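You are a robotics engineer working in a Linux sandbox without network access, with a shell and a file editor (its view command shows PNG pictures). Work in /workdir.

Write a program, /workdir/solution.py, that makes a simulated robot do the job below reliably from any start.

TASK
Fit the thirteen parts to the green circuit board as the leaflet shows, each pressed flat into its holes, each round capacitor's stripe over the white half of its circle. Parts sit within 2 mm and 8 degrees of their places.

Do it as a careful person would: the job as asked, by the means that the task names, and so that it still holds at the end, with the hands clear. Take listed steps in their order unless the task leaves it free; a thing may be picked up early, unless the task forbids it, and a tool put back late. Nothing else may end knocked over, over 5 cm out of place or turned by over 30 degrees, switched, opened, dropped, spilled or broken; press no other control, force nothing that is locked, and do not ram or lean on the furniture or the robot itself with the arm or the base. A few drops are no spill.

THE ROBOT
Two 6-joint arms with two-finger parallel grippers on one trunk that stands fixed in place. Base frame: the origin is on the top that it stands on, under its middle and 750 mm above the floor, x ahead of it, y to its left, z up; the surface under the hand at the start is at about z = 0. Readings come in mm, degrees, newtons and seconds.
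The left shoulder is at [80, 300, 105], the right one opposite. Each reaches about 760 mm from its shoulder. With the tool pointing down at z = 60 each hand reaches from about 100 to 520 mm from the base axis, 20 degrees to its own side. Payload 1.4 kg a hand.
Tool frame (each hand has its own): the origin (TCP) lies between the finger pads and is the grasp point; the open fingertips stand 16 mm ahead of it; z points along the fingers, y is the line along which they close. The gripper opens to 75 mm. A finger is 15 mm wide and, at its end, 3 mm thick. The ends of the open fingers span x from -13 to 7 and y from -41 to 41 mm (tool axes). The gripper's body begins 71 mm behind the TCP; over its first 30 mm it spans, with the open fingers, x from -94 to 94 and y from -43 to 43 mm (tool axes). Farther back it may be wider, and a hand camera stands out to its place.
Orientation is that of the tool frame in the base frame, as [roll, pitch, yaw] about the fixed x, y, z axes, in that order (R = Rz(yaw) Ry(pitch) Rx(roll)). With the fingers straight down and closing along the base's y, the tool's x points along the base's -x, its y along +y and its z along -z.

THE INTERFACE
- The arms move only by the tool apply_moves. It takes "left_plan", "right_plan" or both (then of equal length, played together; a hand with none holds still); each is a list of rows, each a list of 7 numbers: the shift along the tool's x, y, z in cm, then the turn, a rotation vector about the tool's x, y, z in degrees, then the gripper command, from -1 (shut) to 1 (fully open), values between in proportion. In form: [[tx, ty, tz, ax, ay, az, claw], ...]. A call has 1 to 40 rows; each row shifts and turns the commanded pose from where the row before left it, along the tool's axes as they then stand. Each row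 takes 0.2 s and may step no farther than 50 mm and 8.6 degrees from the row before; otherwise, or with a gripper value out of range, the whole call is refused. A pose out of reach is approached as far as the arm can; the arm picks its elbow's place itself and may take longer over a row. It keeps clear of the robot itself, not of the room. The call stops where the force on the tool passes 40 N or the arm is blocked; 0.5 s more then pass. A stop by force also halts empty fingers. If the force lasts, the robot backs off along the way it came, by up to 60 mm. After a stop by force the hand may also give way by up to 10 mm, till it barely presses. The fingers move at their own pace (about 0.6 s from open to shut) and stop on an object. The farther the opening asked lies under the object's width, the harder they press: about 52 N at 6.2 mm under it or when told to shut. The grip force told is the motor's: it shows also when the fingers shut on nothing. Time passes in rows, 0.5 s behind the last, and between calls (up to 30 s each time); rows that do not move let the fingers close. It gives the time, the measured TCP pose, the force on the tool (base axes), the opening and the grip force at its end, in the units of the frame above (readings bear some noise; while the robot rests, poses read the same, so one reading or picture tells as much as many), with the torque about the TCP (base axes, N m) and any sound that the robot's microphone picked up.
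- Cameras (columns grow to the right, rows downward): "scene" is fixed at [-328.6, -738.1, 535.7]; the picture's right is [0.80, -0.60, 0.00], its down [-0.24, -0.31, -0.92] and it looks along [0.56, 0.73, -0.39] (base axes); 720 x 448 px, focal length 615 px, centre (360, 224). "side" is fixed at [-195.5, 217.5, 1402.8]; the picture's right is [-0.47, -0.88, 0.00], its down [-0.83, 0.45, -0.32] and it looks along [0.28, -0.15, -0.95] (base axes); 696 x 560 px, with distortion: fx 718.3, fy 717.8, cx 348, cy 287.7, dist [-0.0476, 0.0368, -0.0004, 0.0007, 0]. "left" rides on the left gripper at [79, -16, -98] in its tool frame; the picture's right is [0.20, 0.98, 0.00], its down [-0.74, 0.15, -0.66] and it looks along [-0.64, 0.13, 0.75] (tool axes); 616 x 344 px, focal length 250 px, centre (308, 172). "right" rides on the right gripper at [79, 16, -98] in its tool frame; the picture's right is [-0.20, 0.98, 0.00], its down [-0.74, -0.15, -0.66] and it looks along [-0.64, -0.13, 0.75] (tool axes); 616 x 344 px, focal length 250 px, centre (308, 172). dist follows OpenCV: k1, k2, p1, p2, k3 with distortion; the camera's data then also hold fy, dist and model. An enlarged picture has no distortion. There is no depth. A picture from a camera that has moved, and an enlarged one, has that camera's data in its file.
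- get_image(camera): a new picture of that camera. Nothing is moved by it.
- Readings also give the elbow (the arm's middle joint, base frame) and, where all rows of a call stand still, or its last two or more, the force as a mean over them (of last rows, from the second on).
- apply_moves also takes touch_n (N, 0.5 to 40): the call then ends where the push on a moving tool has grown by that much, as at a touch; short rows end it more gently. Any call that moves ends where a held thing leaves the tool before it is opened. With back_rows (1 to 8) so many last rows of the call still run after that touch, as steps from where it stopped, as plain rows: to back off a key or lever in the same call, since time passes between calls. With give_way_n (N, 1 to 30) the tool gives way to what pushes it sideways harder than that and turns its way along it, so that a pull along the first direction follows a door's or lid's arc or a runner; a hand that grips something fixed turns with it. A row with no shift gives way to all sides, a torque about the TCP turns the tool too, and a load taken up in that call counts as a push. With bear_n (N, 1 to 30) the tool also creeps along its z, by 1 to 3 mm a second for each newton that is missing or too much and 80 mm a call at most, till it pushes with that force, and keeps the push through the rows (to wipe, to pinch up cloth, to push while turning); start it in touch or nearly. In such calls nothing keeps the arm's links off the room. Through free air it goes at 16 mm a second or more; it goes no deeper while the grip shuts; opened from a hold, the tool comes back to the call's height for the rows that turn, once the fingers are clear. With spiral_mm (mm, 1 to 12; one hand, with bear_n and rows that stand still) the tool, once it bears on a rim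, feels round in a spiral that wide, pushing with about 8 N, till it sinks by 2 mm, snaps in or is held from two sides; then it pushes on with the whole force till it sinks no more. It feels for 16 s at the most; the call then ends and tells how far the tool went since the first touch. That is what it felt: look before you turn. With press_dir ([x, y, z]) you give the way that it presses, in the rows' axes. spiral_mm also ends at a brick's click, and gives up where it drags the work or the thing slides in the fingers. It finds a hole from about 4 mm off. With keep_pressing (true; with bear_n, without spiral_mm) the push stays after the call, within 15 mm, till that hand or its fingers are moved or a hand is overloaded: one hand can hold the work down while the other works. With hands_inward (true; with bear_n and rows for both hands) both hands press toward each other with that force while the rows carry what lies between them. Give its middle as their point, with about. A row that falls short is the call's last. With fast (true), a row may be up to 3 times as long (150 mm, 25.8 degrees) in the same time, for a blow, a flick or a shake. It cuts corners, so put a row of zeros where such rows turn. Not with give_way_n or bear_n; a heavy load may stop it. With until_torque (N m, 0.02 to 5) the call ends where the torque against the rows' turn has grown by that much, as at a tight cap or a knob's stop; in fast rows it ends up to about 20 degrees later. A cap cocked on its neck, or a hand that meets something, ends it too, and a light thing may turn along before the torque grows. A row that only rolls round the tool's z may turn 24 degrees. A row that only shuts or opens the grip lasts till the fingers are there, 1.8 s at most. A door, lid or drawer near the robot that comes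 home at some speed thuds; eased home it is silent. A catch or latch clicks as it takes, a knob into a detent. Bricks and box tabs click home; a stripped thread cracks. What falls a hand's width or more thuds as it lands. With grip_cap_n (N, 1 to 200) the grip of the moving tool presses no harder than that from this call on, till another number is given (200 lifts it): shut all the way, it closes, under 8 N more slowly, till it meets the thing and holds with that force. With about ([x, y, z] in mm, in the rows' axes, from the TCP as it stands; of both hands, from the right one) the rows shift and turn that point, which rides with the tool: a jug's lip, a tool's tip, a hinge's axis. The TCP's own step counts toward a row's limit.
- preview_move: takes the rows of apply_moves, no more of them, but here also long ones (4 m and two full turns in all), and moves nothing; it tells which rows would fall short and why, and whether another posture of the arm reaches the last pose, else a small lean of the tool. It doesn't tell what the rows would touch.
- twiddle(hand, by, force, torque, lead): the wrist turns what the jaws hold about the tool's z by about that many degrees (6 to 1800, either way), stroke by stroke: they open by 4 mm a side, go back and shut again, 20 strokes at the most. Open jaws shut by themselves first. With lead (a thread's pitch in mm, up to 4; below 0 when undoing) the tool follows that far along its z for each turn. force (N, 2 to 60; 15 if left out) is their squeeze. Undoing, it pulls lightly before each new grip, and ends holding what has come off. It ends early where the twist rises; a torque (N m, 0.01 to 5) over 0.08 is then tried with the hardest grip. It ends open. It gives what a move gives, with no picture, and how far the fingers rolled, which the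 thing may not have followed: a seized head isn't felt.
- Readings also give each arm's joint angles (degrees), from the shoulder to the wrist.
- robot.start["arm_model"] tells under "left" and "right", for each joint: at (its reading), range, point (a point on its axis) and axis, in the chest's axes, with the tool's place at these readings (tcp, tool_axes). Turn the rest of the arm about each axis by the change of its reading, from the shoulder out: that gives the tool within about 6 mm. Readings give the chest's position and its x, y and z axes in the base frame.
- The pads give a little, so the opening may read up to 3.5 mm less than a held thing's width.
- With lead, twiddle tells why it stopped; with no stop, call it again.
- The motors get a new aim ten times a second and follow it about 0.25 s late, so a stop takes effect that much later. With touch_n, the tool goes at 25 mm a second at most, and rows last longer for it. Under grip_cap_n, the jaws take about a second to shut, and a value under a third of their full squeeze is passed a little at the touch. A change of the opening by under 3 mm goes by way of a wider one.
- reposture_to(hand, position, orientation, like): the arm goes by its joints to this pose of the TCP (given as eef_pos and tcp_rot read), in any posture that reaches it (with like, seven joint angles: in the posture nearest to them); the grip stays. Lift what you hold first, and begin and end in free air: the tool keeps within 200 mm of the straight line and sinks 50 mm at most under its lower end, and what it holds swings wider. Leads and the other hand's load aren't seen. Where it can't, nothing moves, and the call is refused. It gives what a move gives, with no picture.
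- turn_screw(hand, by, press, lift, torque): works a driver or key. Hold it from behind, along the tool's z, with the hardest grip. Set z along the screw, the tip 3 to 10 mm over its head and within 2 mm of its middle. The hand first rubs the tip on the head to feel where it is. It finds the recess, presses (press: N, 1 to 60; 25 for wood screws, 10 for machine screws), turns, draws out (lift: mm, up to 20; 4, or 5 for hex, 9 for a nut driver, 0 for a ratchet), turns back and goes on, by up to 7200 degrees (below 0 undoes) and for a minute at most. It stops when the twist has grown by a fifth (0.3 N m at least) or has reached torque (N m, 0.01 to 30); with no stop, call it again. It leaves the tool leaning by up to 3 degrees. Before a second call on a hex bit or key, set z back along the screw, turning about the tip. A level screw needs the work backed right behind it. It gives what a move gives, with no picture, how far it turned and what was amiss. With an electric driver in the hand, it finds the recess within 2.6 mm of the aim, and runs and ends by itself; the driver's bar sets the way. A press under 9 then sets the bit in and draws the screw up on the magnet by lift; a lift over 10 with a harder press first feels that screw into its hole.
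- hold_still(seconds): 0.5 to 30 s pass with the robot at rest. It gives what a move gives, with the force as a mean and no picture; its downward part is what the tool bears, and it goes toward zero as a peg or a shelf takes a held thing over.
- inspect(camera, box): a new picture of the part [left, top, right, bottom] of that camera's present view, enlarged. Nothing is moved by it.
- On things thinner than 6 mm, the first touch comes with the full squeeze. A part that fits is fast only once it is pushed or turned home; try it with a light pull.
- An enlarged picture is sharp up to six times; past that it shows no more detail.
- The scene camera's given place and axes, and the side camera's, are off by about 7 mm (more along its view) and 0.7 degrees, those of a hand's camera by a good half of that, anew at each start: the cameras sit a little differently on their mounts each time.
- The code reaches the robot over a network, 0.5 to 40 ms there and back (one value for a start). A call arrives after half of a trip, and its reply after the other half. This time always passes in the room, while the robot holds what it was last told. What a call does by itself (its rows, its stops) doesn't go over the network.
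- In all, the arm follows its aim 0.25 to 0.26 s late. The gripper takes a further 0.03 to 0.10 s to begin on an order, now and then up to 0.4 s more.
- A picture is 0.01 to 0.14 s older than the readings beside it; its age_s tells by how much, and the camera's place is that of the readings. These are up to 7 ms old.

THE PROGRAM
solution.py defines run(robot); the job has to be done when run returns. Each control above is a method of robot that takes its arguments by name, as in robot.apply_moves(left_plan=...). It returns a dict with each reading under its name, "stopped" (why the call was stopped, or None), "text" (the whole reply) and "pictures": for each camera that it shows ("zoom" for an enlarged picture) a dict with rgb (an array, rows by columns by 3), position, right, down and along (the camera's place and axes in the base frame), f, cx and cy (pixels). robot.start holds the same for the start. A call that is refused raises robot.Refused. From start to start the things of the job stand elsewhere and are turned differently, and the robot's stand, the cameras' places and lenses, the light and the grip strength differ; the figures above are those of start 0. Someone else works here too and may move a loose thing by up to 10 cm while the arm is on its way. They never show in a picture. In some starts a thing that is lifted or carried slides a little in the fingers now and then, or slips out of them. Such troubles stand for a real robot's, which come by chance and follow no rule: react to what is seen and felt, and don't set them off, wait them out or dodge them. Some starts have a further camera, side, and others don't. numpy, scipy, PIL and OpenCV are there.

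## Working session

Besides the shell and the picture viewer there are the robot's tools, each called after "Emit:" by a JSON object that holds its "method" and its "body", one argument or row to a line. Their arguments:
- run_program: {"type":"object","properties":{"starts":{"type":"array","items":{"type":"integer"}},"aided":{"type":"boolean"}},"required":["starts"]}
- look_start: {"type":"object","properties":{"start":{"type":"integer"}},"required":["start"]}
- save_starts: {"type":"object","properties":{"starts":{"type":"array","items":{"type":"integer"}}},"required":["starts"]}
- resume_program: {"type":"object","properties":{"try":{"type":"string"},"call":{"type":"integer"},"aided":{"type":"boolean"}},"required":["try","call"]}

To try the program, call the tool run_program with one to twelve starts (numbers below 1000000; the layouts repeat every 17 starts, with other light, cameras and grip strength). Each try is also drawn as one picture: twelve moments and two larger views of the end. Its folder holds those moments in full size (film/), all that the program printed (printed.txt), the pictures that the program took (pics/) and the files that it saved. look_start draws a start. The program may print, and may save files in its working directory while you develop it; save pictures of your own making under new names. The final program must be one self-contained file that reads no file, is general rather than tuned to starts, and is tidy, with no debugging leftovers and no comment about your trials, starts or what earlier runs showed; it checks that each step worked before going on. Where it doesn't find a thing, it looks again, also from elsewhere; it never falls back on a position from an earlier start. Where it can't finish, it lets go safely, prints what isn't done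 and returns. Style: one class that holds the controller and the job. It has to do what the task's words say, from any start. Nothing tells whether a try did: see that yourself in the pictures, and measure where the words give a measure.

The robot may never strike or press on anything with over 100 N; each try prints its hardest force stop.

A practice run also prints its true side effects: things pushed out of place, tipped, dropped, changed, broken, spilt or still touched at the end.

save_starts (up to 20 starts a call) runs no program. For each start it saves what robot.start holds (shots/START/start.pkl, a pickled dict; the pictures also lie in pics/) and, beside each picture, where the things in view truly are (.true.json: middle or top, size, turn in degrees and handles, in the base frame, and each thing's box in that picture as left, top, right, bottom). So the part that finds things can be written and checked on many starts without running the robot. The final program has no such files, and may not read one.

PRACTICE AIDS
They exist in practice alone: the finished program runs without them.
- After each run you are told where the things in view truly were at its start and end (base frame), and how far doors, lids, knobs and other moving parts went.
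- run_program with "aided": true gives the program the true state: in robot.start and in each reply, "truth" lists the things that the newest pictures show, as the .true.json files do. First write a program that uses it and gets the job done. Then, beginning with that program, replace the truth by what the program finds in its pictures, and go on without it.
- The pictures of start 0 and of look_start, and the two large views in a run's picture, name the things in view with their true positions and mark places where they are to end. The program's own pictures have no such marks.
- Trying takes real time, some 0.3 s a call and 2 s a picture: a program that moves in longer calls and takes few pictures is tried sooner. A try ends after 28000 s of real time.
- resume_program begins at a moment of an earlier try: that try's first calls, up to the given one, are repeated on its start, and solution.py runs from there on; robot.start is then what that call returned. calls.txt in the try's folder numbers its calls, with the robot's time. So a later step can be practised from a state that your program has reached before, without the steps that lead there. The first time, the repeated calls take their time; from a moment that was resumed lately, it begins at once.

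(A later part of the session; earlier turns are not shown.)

View /workdir/tmp/a.png

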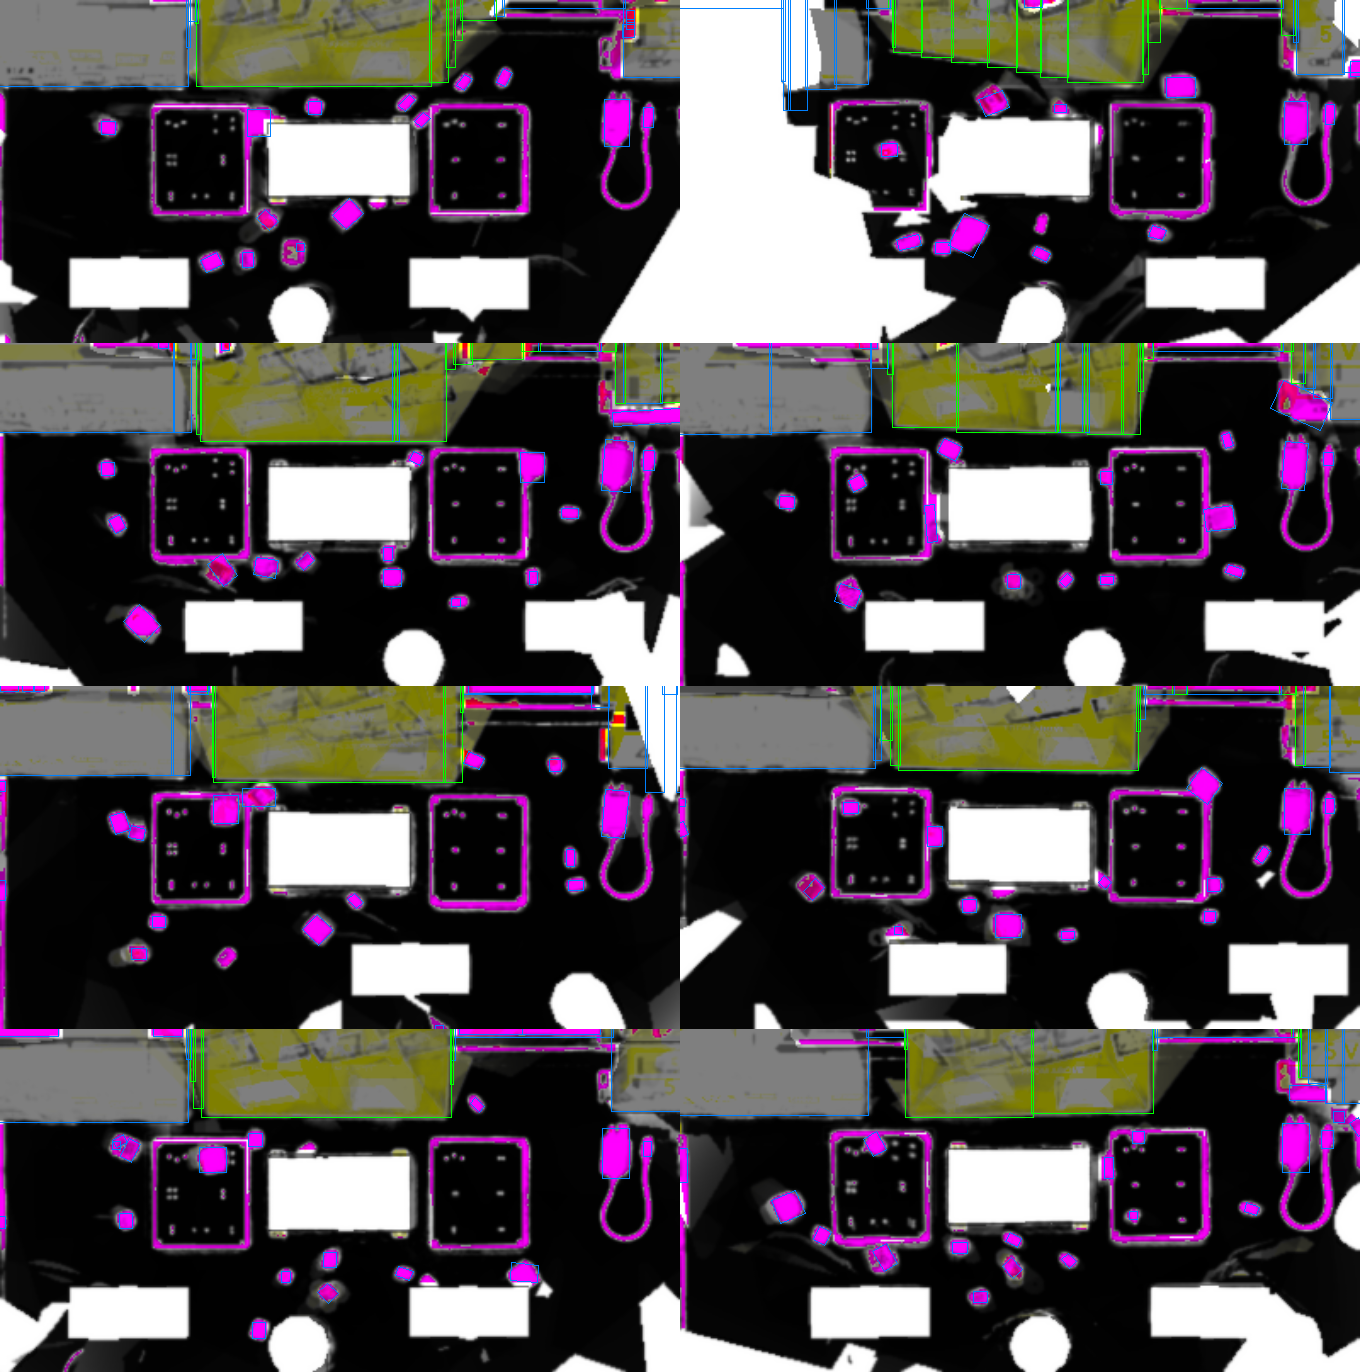

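```bash
cd /workdir && ls && wc -l src/*.py && cat opt.json
```

```text
__pycache__
ba0.py
brd0.py
build.py
dev.py
devcal.py
dims.py
fing.py
fing2.py
fr.py
ho.py
hyst.py
kfit.py
kfit2.py
kin.py
mont.py
opt.json
optdim.py
pics
por.py
prep8.py
rig.py
runs
shots
solution.py
src
start0
t_board.py
t_body.py
t_body2.py
t_body3.py
t_body4.py
t_body5.py
t_cal.py
t_cal10.py
t_cal11.py
t_cal2.py
t_cal3.py
t_cal4.py
t_cal5.py
t_cal6.py
t_cal7.py
t_cal8.py
t_cal9.py
t_ck.py
t_ex.py
t_fit.py
t_ins1.py
t_ins2.py
t_mem.py
t_mv.py
t_plan.py
t_prof.py
t_st.py
t_sv.py
t_sv2.py
t_sv3.py
tmp
views.py
vis0.py
x_cal.py
x_dev.py
x_dock.py
x_ins.py
x_prev.py
x_stair.py
x_stiff.py
   189 src/a_geom.py
   104 src/b_shapes.py
   138 src/c_parts.py
   150 src/d_fit.py
   233 src/e_search.py
   108 src/f_board.py
   116 src/g_space.py
    67 src/h_errors.py
   111 src/i_grasps.py
   116 src/j_bench.py
   326 src/m_control.py
    52 src/n_calibrate.py
   137 src/o_survey.py
   132 src/p_plan.py
   234 src/q_handle.py
    85 src/r_job.py
  2298 total
{"truth":1,"troubles":3,"step_limit":240,"limit":100}
```

```bash
cd /workdir && cat src/a_geom.py src/b_shapes.py src/c_parts.py
```

```text
import re
from functools import lru_cache
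from types import SimpleNamespace as Record

import cv2
import numpy as np
from scipy.spatial import ConvexHull
from scipy.spatial.transform import Rotation

# Units: millimetres and degrees. A pose is a 4 x 4 matrix; most helpers take stacks of them.
HANDS = ("left", "right")
SIDE = {"left": 1.0, "right": -1.0}
OTHER = {"left": "right", "right": "left"}
UP = np.array([0.0, 0.0, 1.0])


# ---------------------------------------------------------------- poses

def unit(v):
    v = np.asarray(v, float)
    return v / np.maximum(np.linalg.norm(v, axis=-1, keepdims=True), 1e-12)


def rot(vec):
    """Rotation matrices of rotation vectors."""
    vec = np.radians(np.asarray(vec, float))
    if vec.ndim == 1:
        return cv2.Rodrigues(vec)[0]
    return Rotation.from_rotvec(vec.reshape(-1, 3)).as_matrix().reshape(vec.shape + (3,))


def rotvec(R):
    """Rotation vectors of rotation matrices or poses."""
    R = np.asarray(R)[..., :3, :3]
    return Rotation.from_matrix(R.reshape(-1, 3, 3)).as_rotvec(degrees=True).reshape(R.shape[:-1])


def pose(R=None, p=(0, 0, 0)):
    R = np.eye(3) if R is None else np.asarray(R, float)
    p = np.asarray(p, float)
    T = np.zeros(np.broadcast_shapes(R.shape[:-2], p.shape[:-1]) + (4, 4))
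    T[..., :3, :3], T[..., :3, 3], T[..., 3, 3] = R, p, 1.0
    return T


def shift(*p):
    return pose(None, np.ravel(p))


def turn(*vec):
    return pose(rot(np.ravel(vec)))


def twist(x):
    """Pose of six numbers: a shift and a rotation vector."""
    x = np.asarray(x, float)
    return pose(rot(x[..., 3:]), x[..., :3])


def untwist(T):
    return np.concatenate([T[..., :3, 3], rotvec(T)], -1)


def inv(T):
    R = np.swapaxes(T[..., :3, :3], -1, -2)
    return pose(R, -(R @ T[..., :3, 3:])[..., 0])


def carry(T, points):
    """Points (n x 3) taken through a pose or a stack of poses."""
    return np.asarray(points, float) @ np.swapaxes(T[..., :3, :3], -1, -2) + T[..., None, :3, 3]


def angle_between(A, B):
    trace = np.einsum("...ij,...ij->...", A[..., :3, :3], B[..., :3, :3])
    return np.degrees(np.arccos(np.clip((trace - 1) / 2, -1, 1)))


def distance(A, B):
    return np.linalg.norm(A[..., :3, 3] - B[..., :3, 3], axis=-1)


def blend(A, B, t):
    """Poses on the straight way from A to B at the fractions t."""
    t = np.asarray(t, float)[:, None]
    return pose(A[:3, :3] @ rot(t * rotvec(inv(A) @ B)), A[:3, 3] + t * (B[:3, 3] - A[:3, 3]))


def batches(rows, size):
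    return np.array_split(rows, len(rows) // size + 1)


def wrap(degrees):
    return (degrees + 180.0) % 360.0 - 180.0


# ---------------------------------------------------------------- the arms

BASE_X, BASE_Y, SHOULDER_X, SHOULDER_Z = 60.0, 300.0, 20.0, 105.0
UPPER_ARM, FOREARM, WRIST = 264.0, (245.0, 60.0), 74.0
WRIST_TO_TCP = np.array([44.0, 0.0, 166.3])
JOINT_LOW = np.array([-148.0, -88.0, 2.0, -88.0, 2.0, -118.0])
JOINT_HIGH = np.array([173.0, 118.0, 175.0, 88.0, 178.0, 118.0])
JOINT_COLUMNS = [0, 1, 3, 4, 5, 6]
TOOL_AXES = np.array([[0.0, 0.0, 1.0], [0.0, 1.0, 0.0], [-1.0, 0.0, 0.0]])
TOOL_DOWN = np.diag([-1.0, 1.0, -1.0])
STIFFNESS = np.array([1.3, 1.3, 1.3, 0.17, 0.17, 0.17])


def axis_rot(axis, degrees):
    a = np.radians(degrees)
    c, s = np.cos(a), np.sin(a)
    i, j = (axis + 1) % 3, (axis + 2) % 3
    R = np.zeros(np.shape(a) + (3, 3))
    R[..., axis, axis], R[..., i, i], R[..., j, j], R[..., j, i], R[..., i, j] = 1.0, c, c, s, -s
    return R


def chain(hand, q):
    """Tool pose, a point on each joint's axis, and the axes, at the joint angles q."""
    q = np.asarray(q, float)
    s = SIDE[hand]
    R0 = axis_rot(2, -s * q[..., 0])
    R1 = R0 @ axis_rot(1, q[..., 1])
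    R2 = R0 @ axis_rot(1, q[..., 1] + q[..., 2] - 90)
    R3 = R0 @ axis_rot(1, q[..., 1] + q[..., 2] + q[..., 3] - 90)
    R4 = R3 @ axis_rot(2, s * (q[..., 4] - 90))
    R5 = R4 @ axis_rot(0, -s * q[..., 5]) @ TOOL_AXES
    base = np.broadcast_to([BASE_X, s * BASE_Y, SHOULDER_Z], R0.shape[:-1])
    shoulder = base + SHOULDER_X * R0[..., 0]
    elbow = shoulder + UPPER_ARM * R1[..., 2]
    pitch = elbow + FOREARM[0] * R2[..., 0] + FOREARM[1] * R2[..., 2]
    wrist = pitch + WRIST * R3[..., 0]
    points = np.stack([base, shoulder, elbow, pitch, wrist, wrist], -2)
    axes = np.stack([-s * R0[..., 2], R0[..., 1], R0[..., 1], R0[..., 1], s * R3[..., 2], -s * R4[..., 0]], -2)
    return pose(R5, wrist + R5 @ WRIST_TO_TCP), points, axes


def forward(hand, q):
    return chain(hand, q)[0]


def inverse(hand, T):
    """Joint angles of tool poses, and how far these lie inside the joints' ranges (below 0: outside)."""
    s = SIDE[hand]
    R = T[..., :3, :3]
    wrist = T[..., :3, 3] - R @ WRIST_TO_TCP - [BASE_X, s * BASE_Y, SHOULDER_Z]
    yaw = np.degrees(np.arctan2(wrist[..., 1], wrist[..., 0]))
    local = axis_rot(2, -yaw) @ R @ TOOL_AXES.T
    swing = np.degrees(np.arcsin(np.clip(local[..., 1, 0], -1, 1)))
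    pitch = 70 + wrap(np.degrees(np.arctan2(-local[..., 2, 0], local[..., 0, 0])) - 70)
    roll = np.degrees(np.arctan2(-local[..., 1, 2], local[..., 1, 1]))
    out = np.hypot(wrist[..., 0], wrist[..., 1]) - SHOULDER_X - WRIST * np.cos(np.radians(pitch))
    rise = wrist[..., 2] + WRIST * np.sin(np.radians(pitch))
    fore = np.hypot(*FOREARM)
    cosine = (out ** 2 + rise ** 2 - UPPER_ARM ** 2 - fore ** 2) / (2 * UPPER_ARM * fore)
    bend = np.arccos(np.clip(cosine, -1, 1))
    lean = np.degrees(np.arctan2(out, rise) - np.arctan2(fore * np.sin(bend), UPPER_ARM + fore * np.cos(bend)))
    elbow = np.degrees(bend + np.arctan2(FOREARM[1], FOREARM[0]))
    q = np.stack([-s * yaw, lean, elbow, pitch + 90 - lean - elbow, 90 + s * swing, -s * roll], -1)
    room = np.minimum(q - JOINT_LOW, JOINT_HIGH - q).min(-1)
    return q, np.minimum(room, np.where(np.abs(cosine) < 1, np.degrees(bend) - 12, -1e3 * np.abs(cosine)))


def gravity_torque(hand, q):
    """Rough torque (N m) of the arm's own weight about each joint."""
    T, points, axes = chain(hand, q)
    grip = carry(T, [[-40, 0, -85]])[..., 0, :]
    centres = [(points[..., k, :] + points[..., k + 1, :]) / 2 for k in (1, 2, 3)] + [points[..., 5, :], grip]
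    torque = np.zeros(np.shape(q))
    for last, (mass, centre) in enumerate(zip((1.2, 0.9, 0.45, 0.4, 0.6), centres), 2):
        lever = np.cross(centre[..., None, :] - points, -UP)
        torque[..., :last] += 9.81e-3 * mass * (lever * axes).sum(-1)[..., :last]
    return torque


def push_leads(hand, q, point, force):
    """How far the soft joints' commands must lead for a point of the tool frame to push with a force."""
    T, points, axes = chain(hand, q)
    return np.cross(axes, carry(T, [point]) - points) @ force / 1000 / STIFFNESS


def camera_mount(hand):
    """The hand camera's designed pose in the tool frame."""
    s = SIDE[hand]
    right = unit([0.2030 * s, 0.9792, 0.0])
    along = unit([-0.6429, 0.1333 * s, 0.7543])
    along = unit(along - right * (along @ right))
    return pose(np.stack([right, np.cross(along, right), along], 1), [79.0, -16.0 * s, -98.0])


# ---------------------------------------------------------------- shapes

PAINTS = ("dark", "metal", "light", "yellow", "blue", "green", "cream", "copper", "red")
PIN_LENGTH, PIN_RADIUS = 4.7, 0.48


def corners(x, y, z):
    """The corners of a box; each span is a pair or a half width."""
    spans = [(-s, s) if np.isscalar(s) else s for s in (x, y, z)]
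    return np.array(np.meshgrid(*spans, indexing="ij"), float).reshape(3, -1).T


def bevelled(x, y, z, bevel):
    points = corners(x, y, z)
    inward = bevel * np.sign(points.mean(0) - points)
    return np.concatenate([points + inward * keep for keep in 1 - np.eye(3)])


def lathe(profile, at=(0, 0, 0), axis=2, sides=32):
    """The points of a round body, from (radius, height) pairs."""
    a = (np.arange(sides) + 0.5) * 2 * np.pi / sides
    rings = [np.c_[r * np.cos(a), r * np.sin(a), np.full(sides, h)] for r, h in profile]
    return np.roll(np.concatenate(rings), axis + 1, axis=1) + at


def faces_of(points):
    """The planes that bound a convex body: rows (n, d), with n . x + d below 0 inside."""
    return np.unique(ConvexHull(points).equations.round(5), axis=0)


def bundle(bodies):
    """Convex bodies, each given by its planes, packed for ray tests."""
    return Record(planes=np.concatenate(bodies).astype(np.float32), first=np.cumsum([0] + [len(b) for b in bodies[:-1]]))


def hidden(pack, points, eye, grow):
    """Which points a packed set of bodies, grown by a margin, hides from the eye."""
    if len(points) > 5000:
        return np.concatenate([hidden(pack, some, eye, grow) for some in batches(points, 4000)])
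    normals, offsets = pack.planes[:, :3], pack.planes[:, 3:] - np.float32(grow)
    here = normals @ points.T.astype(np.float32) + offsets
    there = normals @ eye.astype(np.float32)[:, None] + offsets
    crossing = here / (here - there + np.float32(1e-9))
    enter = np.where(here > 0, np.where(there > 0, 2, crossing), 0)
    leave = np.where(there > 0, crossing, 1)
    return (np.maximum.reduceat(enter, pack.first) < np.minimum.reduceat(leave, pack.first)).any(0)


def piece(points, paint, outline=1.0, crease=0.4, hides=True):
    """A convex piece of a model. Its outline and its creases count by these weights."""
    return Record(points=np.asarray(points, float), paint=paint, outline=outline, crease=crease, hides=hides)


def pins(*places):
    profile = [(0.1, -PIN_LENGTH), (PIN_RADIUS, 1.2 - PIN_LENGTH), (PIN_RADIUS, 0.0)]
    return [piece(lathe(profile, (x, y, 0), sides=8), "metal", 1.6, 0.0, False) for x, y in places]


def mark(start, end, normal):
    """A line between two paints on a model's face, as rows of its edge table."""
    count = max(1, round(np.linalg.norm(end - start) / 0.9))
    points = start + (np.arange(count)[:, None] + 0.5) / count * (end - start)
    return np.c_[points, np.tile(np.r_[unit(end - start), normal, normal, 0.0, 1.2], (count, 1))]


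def build_model(pieces, marks=(), spacing=0.9):
    """Sample points on the edges and the faces of the pieces.

    An edge row holds a point, a direction, the two faces' normals, and its weights as outline and as crease.
    A spot row holds a point, a normal, an area and a paint.
    """
    edges, spots = list(marks), []
    rng = np.random.default_rng(0)
    for p in pieces:
        hull = ConvexHull(p.points)
        normals = hull.equations[:, :3]
        one, corner = np.divmod(np.arange(hull.neighbors.size), 3)
        two = hull.neighbors.ravel()
        fold = (normals[one] * normals[two]).sum(1)
        keep = (one < two) & (fold < 0.9995)
        one, two, corner, fold = one[keep], two[keep], corner[keep], fold[keep]
        start = p.points[hull.simplices[one, (corner + 1) % 3]]
        along = p.points[hull.simplices[one, (corner + 2) % 3]] - start
        length = np.linalg.norm(along, axis=1)
        count = np.maximum(1, np.round(length / spacing)).astype(int)
        k = np.repeat(np.arange(len(count)), count)
        t = (np.arange(len(k)) - (np.cumsum(count) - count)[k] + 0.5) / count[k]
        share = np.minimum(length / count, 2 * spacing)[k] * (length[k] > 0.35)
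        edges.append(np.c_[start[k] + t[:, None] * along[k], unit(along)[k], normals[one[k]], normals[two[k]],
                           share * p.outline, share * p.crease * (fold[k] < 0.85)])
        triangles = p.points[hull.simplices]
        area = np.linalg.norm(np.cross(triangles[:, 1] - triangles[:, 0], triangles[:, 2] - triangles[:, 0]), axis=1) / 2
        count = int(np.ceil(area.sum() / 4))
        k = np.searchsorted(np.cumsum(area), (np.arange(count) + 0.5) * area.sum() / count)
        places = np.einsum("nc,ncd->nd", rng.dirichlet(np.ones(3), count), triangles[k])
        spots.append(np.c_[places, normals[k], np.full(count, area.sum() / count), np.full(count, PAINTS.index(p.paint))])
    edges, spots = np.concatenate(edges), np.concatenate(spots)
    cloud = np.concatenate([p.points for p in pieces])
    middle = (cloud.min(0) + cloud.max(0)) / 2
    return Record(edges=edges[edges[:, 12] + edges[:, 13] > 0], spots=spots, middle=middle, sketches=None, line_width=0.0, swell=1.2,
                  radius=np.linalg.norm(cloud - middle, axis=1).max(),
                  body=bundle([faces_of(p.points) for p in pieces if p.hides]))


# ---------------------------------------------------------------- the parts and the fingers

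# For each kind: the size of its body, its pins, the paint that marks it out, and whether it is round.
# A part's origin is the middle of its underside; fitted, its axes are the board's.
KINDS = {"terminal": ((12, 16, 15), ((-2, -3.8), (-2, 3.8)), "green", False),
         "inlet": ((16, 24, 15), ((5, -4.3), (5, 4.3)), "dark", False),
         "varistor": ((8, 18, 20), ((0, -3.8), (0, 3.8)), "blue", False),
         "film capacitor": ((10, 26, 19), ((0, -11), (0, 11)), "yellow", False),
         "coil": ((13.2, 13.2, 22), ((-3, 0), (3, 0)), "copper", True),
         "choke": ((24, 18, 23.5), ((-6.5, -5), (6.5, -5), (-6.5, 5), (6.5, 5)), "copper", False),
         "small capacitor": ((12.6, 12.6, 25), ((-2.5, 0), (2.5, 0)), "green", True),
         "transformer": ((36, 38, 30), ((-8, 15), (8, 15), (-13, -15), (13, -15)), "yellow", False),
         "large capacitor": ((25, 25, 32), ((-5, 0), (5, 0)), "dark", True),
         "silver heat sink": ((36, 14, 32), ((-14, 1), (14, 1), (0, -4.6)), "metal", False),
         "black heat sink": ((36, 14, 32), ((-14, 1), (14, 1), (0, -4.6)), "dark", False)}
STRIPE = 36.0


def capacitor_model(radius, height, disc, sleeve, stripe, legs):
    """A can with a crimped rim and a bright lid, its stripe toward -x."""
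    can = [(radius - 0.55, 2.75), (radius, 3.6), (radius, height - 0.75), (radius - 0.75, height)]
    rim = [(radius - 0.75, 0.0), (radius, 0.75), (radius, 2.0), (radius - 0.55, 2.75)]
    pieces = [piece(lathe(can), sleeve), piece(lathe(rim), sleeve, crease=0.0),
              piece(lathe([(disc, height - 1), (disc, height + 0.15)]), "light", 1.2, 1.2, False)]
    marks = []
    for out in axis_rot(2, [180 - STRIPE, 180 + STRIPE])[:, :, 0]:
        side, lid = out * (radius + 0.1), UP * (height + 0.1)
        marks += [mark(side + 3.8 * UP, side + (height - 0.8) * UP, out), mark(lid + disc * out, lid + (radius - 0.8) * out, UP)]
    model = build_model(pieces + legs, marks)
    x, y, z = model.spots[:, :3].T
    out = np.hypot(x, y)
    model.spots[(x < -out * np.cos(np.radians(STRIPE))) & (out > disc) & (z > 0.2), 7] = PAINTS.index(stripe)
    return model


def part_model(name):
    """What a kind of part looks like."""
    legs, paint = pins(*KINDS[name][1]), KINDS[name][2]
    if name == "small capacitor":
        return capacitor_model(6.4, 25.2, 4.0, paint, "cream", legs)
    if name == "large capacitor":
        return capacitor_model(12.5, 32.1, 7.8, paint, "light", legs)
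    if name == "film capacitor":
        pieces = [piece(bevelled(5.02, 13.05, (0, 19.35), 0.8), paint)]
    elif name == "varistor":
        pieces = [piece(bevelled(4.02, 9.04, (0, 20.35), 0.8), paint)]
    elif name == "terminal":
        pieces = [piece(bevelled(6.04, 8.05, (0, 15.3), 0.8), paint)]
        for y in (-3.83, 3.83):
            pieces += [piece(lathe([(2.5, 14.5), (2.5, 15.6)], (-2, y, 0), sides=12), "metal", 1.2, 1.2, False),
                       piece(corners((5, 6.15), (y - 2.2, y + 2.2), (2.5, 8.1)), "dark", 1.2, 1.2, False)]
    elif name == "inlet":
        pieces = [piece(bevelled((-1, 8.03), 12.05, (0, 15.2), 0.5), paint),
                  piece(bevelled((-8.03, -1), 12.05, (0, 15.2), 0.25), paint),
                  piece(corners((-8.1, -7), 10.1, (3.0, 13.0)), paint, 0.7, 0.7, False)]
        pieces += [piece(corners((3, 8.25), (y - 1.45, y + 1.45), (0, 15.4)), "metal", 1.2, 0.3, False) for y in (-4.3, 4.3)]
    elif name == "choke":
        pieces = [piece(bevelled(12.03, 9.03, (0, 3.2), 0.3), "dark"), piece(bevelled(12.1, 2.5, (20.5, 23.55), 0.3), "dark")]
        pieces += [piece(corners((x - 0.5, x + 0.5), 9, (3.2, 20.4)), "dark", 0.7, 0.2) for x in (-8.8, 0, 8.8)]
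        pieces += [piece(lathe([(8.1, x - 3.9), (8.1, x + 3.9)], (0, 0, 11.8), 0, 24), paint) for x in (-4.4, 4.4)]
        pieces += [piece(corners((x - 1.2, x + 1.2), 2.5, (3.2, 20.5)), "dark", 0.7, 0.3) for x in (-10.7, 10.7)]
    elif name == "transformer":
        pieces = [piece(bevelled(17, 19, (0, 4.8), 0.4), "dark"), piece(bevelled(18, 13, (4.8, 30.1), 1.2), paint),
                  piece(np.r_[corners(11.1, 12.4, (7, 26.8)), corners(6.5, 17.6, (10, 24))], paint, 0.4, 0.0),
                  piece(lathe([(2.8, 29), (2.8, 30.3)], (-12, -9.25, 0), sides=16), "red", 3.0, 3.0, False)]
    elif name == "coil":
        pieces = [piece(lathe([(6.15, 0), (6.55, 0.4), (6.55, 2.7)]), "dark"),
                  piece(lathe([(6.5, 2.7), (6.5, 18.7)]), paint, crease=0.1),
                  piece(lathe([(4.1, 18.7), (4.1, 21.35), (3.6, 21.85)], sides=24), "dark")]
    else:
        pieces = [piece(bevelled(18, (-2.2, 0.6), (0, 32.15), 0.2), paint), piece(bevelled(7.8, (-6.9, -2.2), (4, 24.2), 0.3), "dark"),
                  piece(lathe([(2.6, -7.9), (2.6, -6.9)], (0, 0, 19.4), 1, 16), "metal", hides=False)]
        pieces += [piece(corners((x - 0.6, x + 0.6), (0.6, 6.85), (0, 32.15)), paint, 0.5, 0.15) for x in np.linspace(-17.4, 17.4, 7)]
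        pieces += [piece(corners((x - 0.5, x + 0.5), (-4.9, -4.3), (0, 4)), "metal", 0.4, 0.0, False) for x in (-5.4, 0, 5.4)]
    return build_model(pieces + legs)


def resting_poses(cloud, weight_at):
    """The poses in which a convex body stays put on a level floor."""
    hull = ConvexHull(cloud)
    poses = []
    for plane in np.unique(hull.equations.round(4), axis=0):
        face = cloud[np.abs(cloud @ plane[:3] + plane[3]) < 0.02]
        axis = np.cross(plane[:3], -UP)
        tilt = np.degrees(np.arccos(np.clip(-plane[2], -1, 1)))
        T = pose(rot(tilt * (unit(axis) if np.linalg.norm(axis) > 1e-6 else np.array([1.0, 0, 0]))), [0, 0, -plane[3]])
        outline = cv2.convexHull(carry(T, face)[:, :2].astype(np.float32))
        if cv2.pointPolygonTest(outline, tuple(carry(T, [weight_at])[0, :2]), True) > 0.3:
            poses.append(T)
    return np.array(poses)


def build_kind(name):
    size, places, paint, is_round = KINDS[name]
    size = np.array(size, float)
    centre = np.array([0, 0, size[2] / 2])
    flips = [(0, 0, 0), (180, 0, 0)] + ([] if is_round else [(0, 180, 0), (0, 0, 180)])
    twins = twist([(0, 0, 0) + f for f in flips])
    if is_round:
        twins = (twins[:, None] @ pose(axis_rot(2, np.arange(0, 360, 10.0)))).reshape(-1, 4, 4)
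        body = lathe([(size[0] / 2, 0), (size[0] / 2, size[2])], sides=12)
    else:
        body = corners(size[0] / 2, size[1] / 2, (0, size[2]))
        for axis in range(3):
            if abs(size[axis - 1] - size[axis - 2]) < 2.5:
                twins = np.concatenate([twins, twins @ turn(90 * np.eye(3)[axis])])
    tips = np.array([(x, y, -PIN_LENGTH) for x, y in places])
    rests = resting_poses(np.r_[body, tips], centre)
    if name == "large capacitor":
        rests = np.concatenate([rests, [shift(0, 0, PIN_LENGTH)] * 4])
    low, high = np.r_[-size[:2] / 2, -PIN_LENGTH], size * (0.5, 0.5, 1)
    cells = np.ceil((high - low) / 14).astype(int)
    middles = low + (np.indices(cells).reshape(3, -1).T + 0.5) * (high - low) / cells
    balls = np.c_[middles, np.full(len(middles), 0.42 * np.linalg.norm((high - low) / cells))]
    either_way = name in ("film capacitor", "varistor", "coil", "choke")
    return Record(name=name, size=size, centre=centre, paint=paint, round=is_round, body=body, tips=tips, balls=balls,
                  model=part_model(name), twins=shift(centre) @ twins @ shift(-centre),
                  rests=np.concatenate([rests, [np.eye(4)]]), symmetries=pose(axis_rot(2, [0.0, 180.0][:1 + either_way])))


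# Cuts through a finger from its tip back: z, least and most x, and y of its inner and outer face beyond half the opening.
FINGER = np.array([(16.0, -4.6, 7.0, 0.0, 1.8), (0.2, -19.0, 7.3, 0.05, 4.4), (-13.0, -29.4, 7.4, 0.7, 6.6),
                   (-31.0, -47.8, 7.6, 1.8, 14.0), (-44.0, -69.0, 7.8, 2.6, 20.0), (-53.0, -94.0, 8.0, 3.2, 24.0),
                   (-70.0, -94.0, 8.0, 4.0, 24.0)])
OPEN = 75.0


def finger_points(width, side, cuts):
    return np.array([(x, side * (width / 2 + y), z) for z, *spans in FINGER[cuts] for x in spans[:2] for y in spans[2:]])


@lru_cache(maxsize=None)
def finger_screen(width):
    """The fingers and the gripper's body as convex bodies in the tool frame."""
    bodies = [finger_points(width, side, cuts) for side in (-1, 1) for cuts in ([0, 1, 2], [2, 3], [3, 4, 5, 6])]
    return bundle([faces_of(b) for b in bodies + [corners((-94, 7), 43, (-95, -62))]])
```

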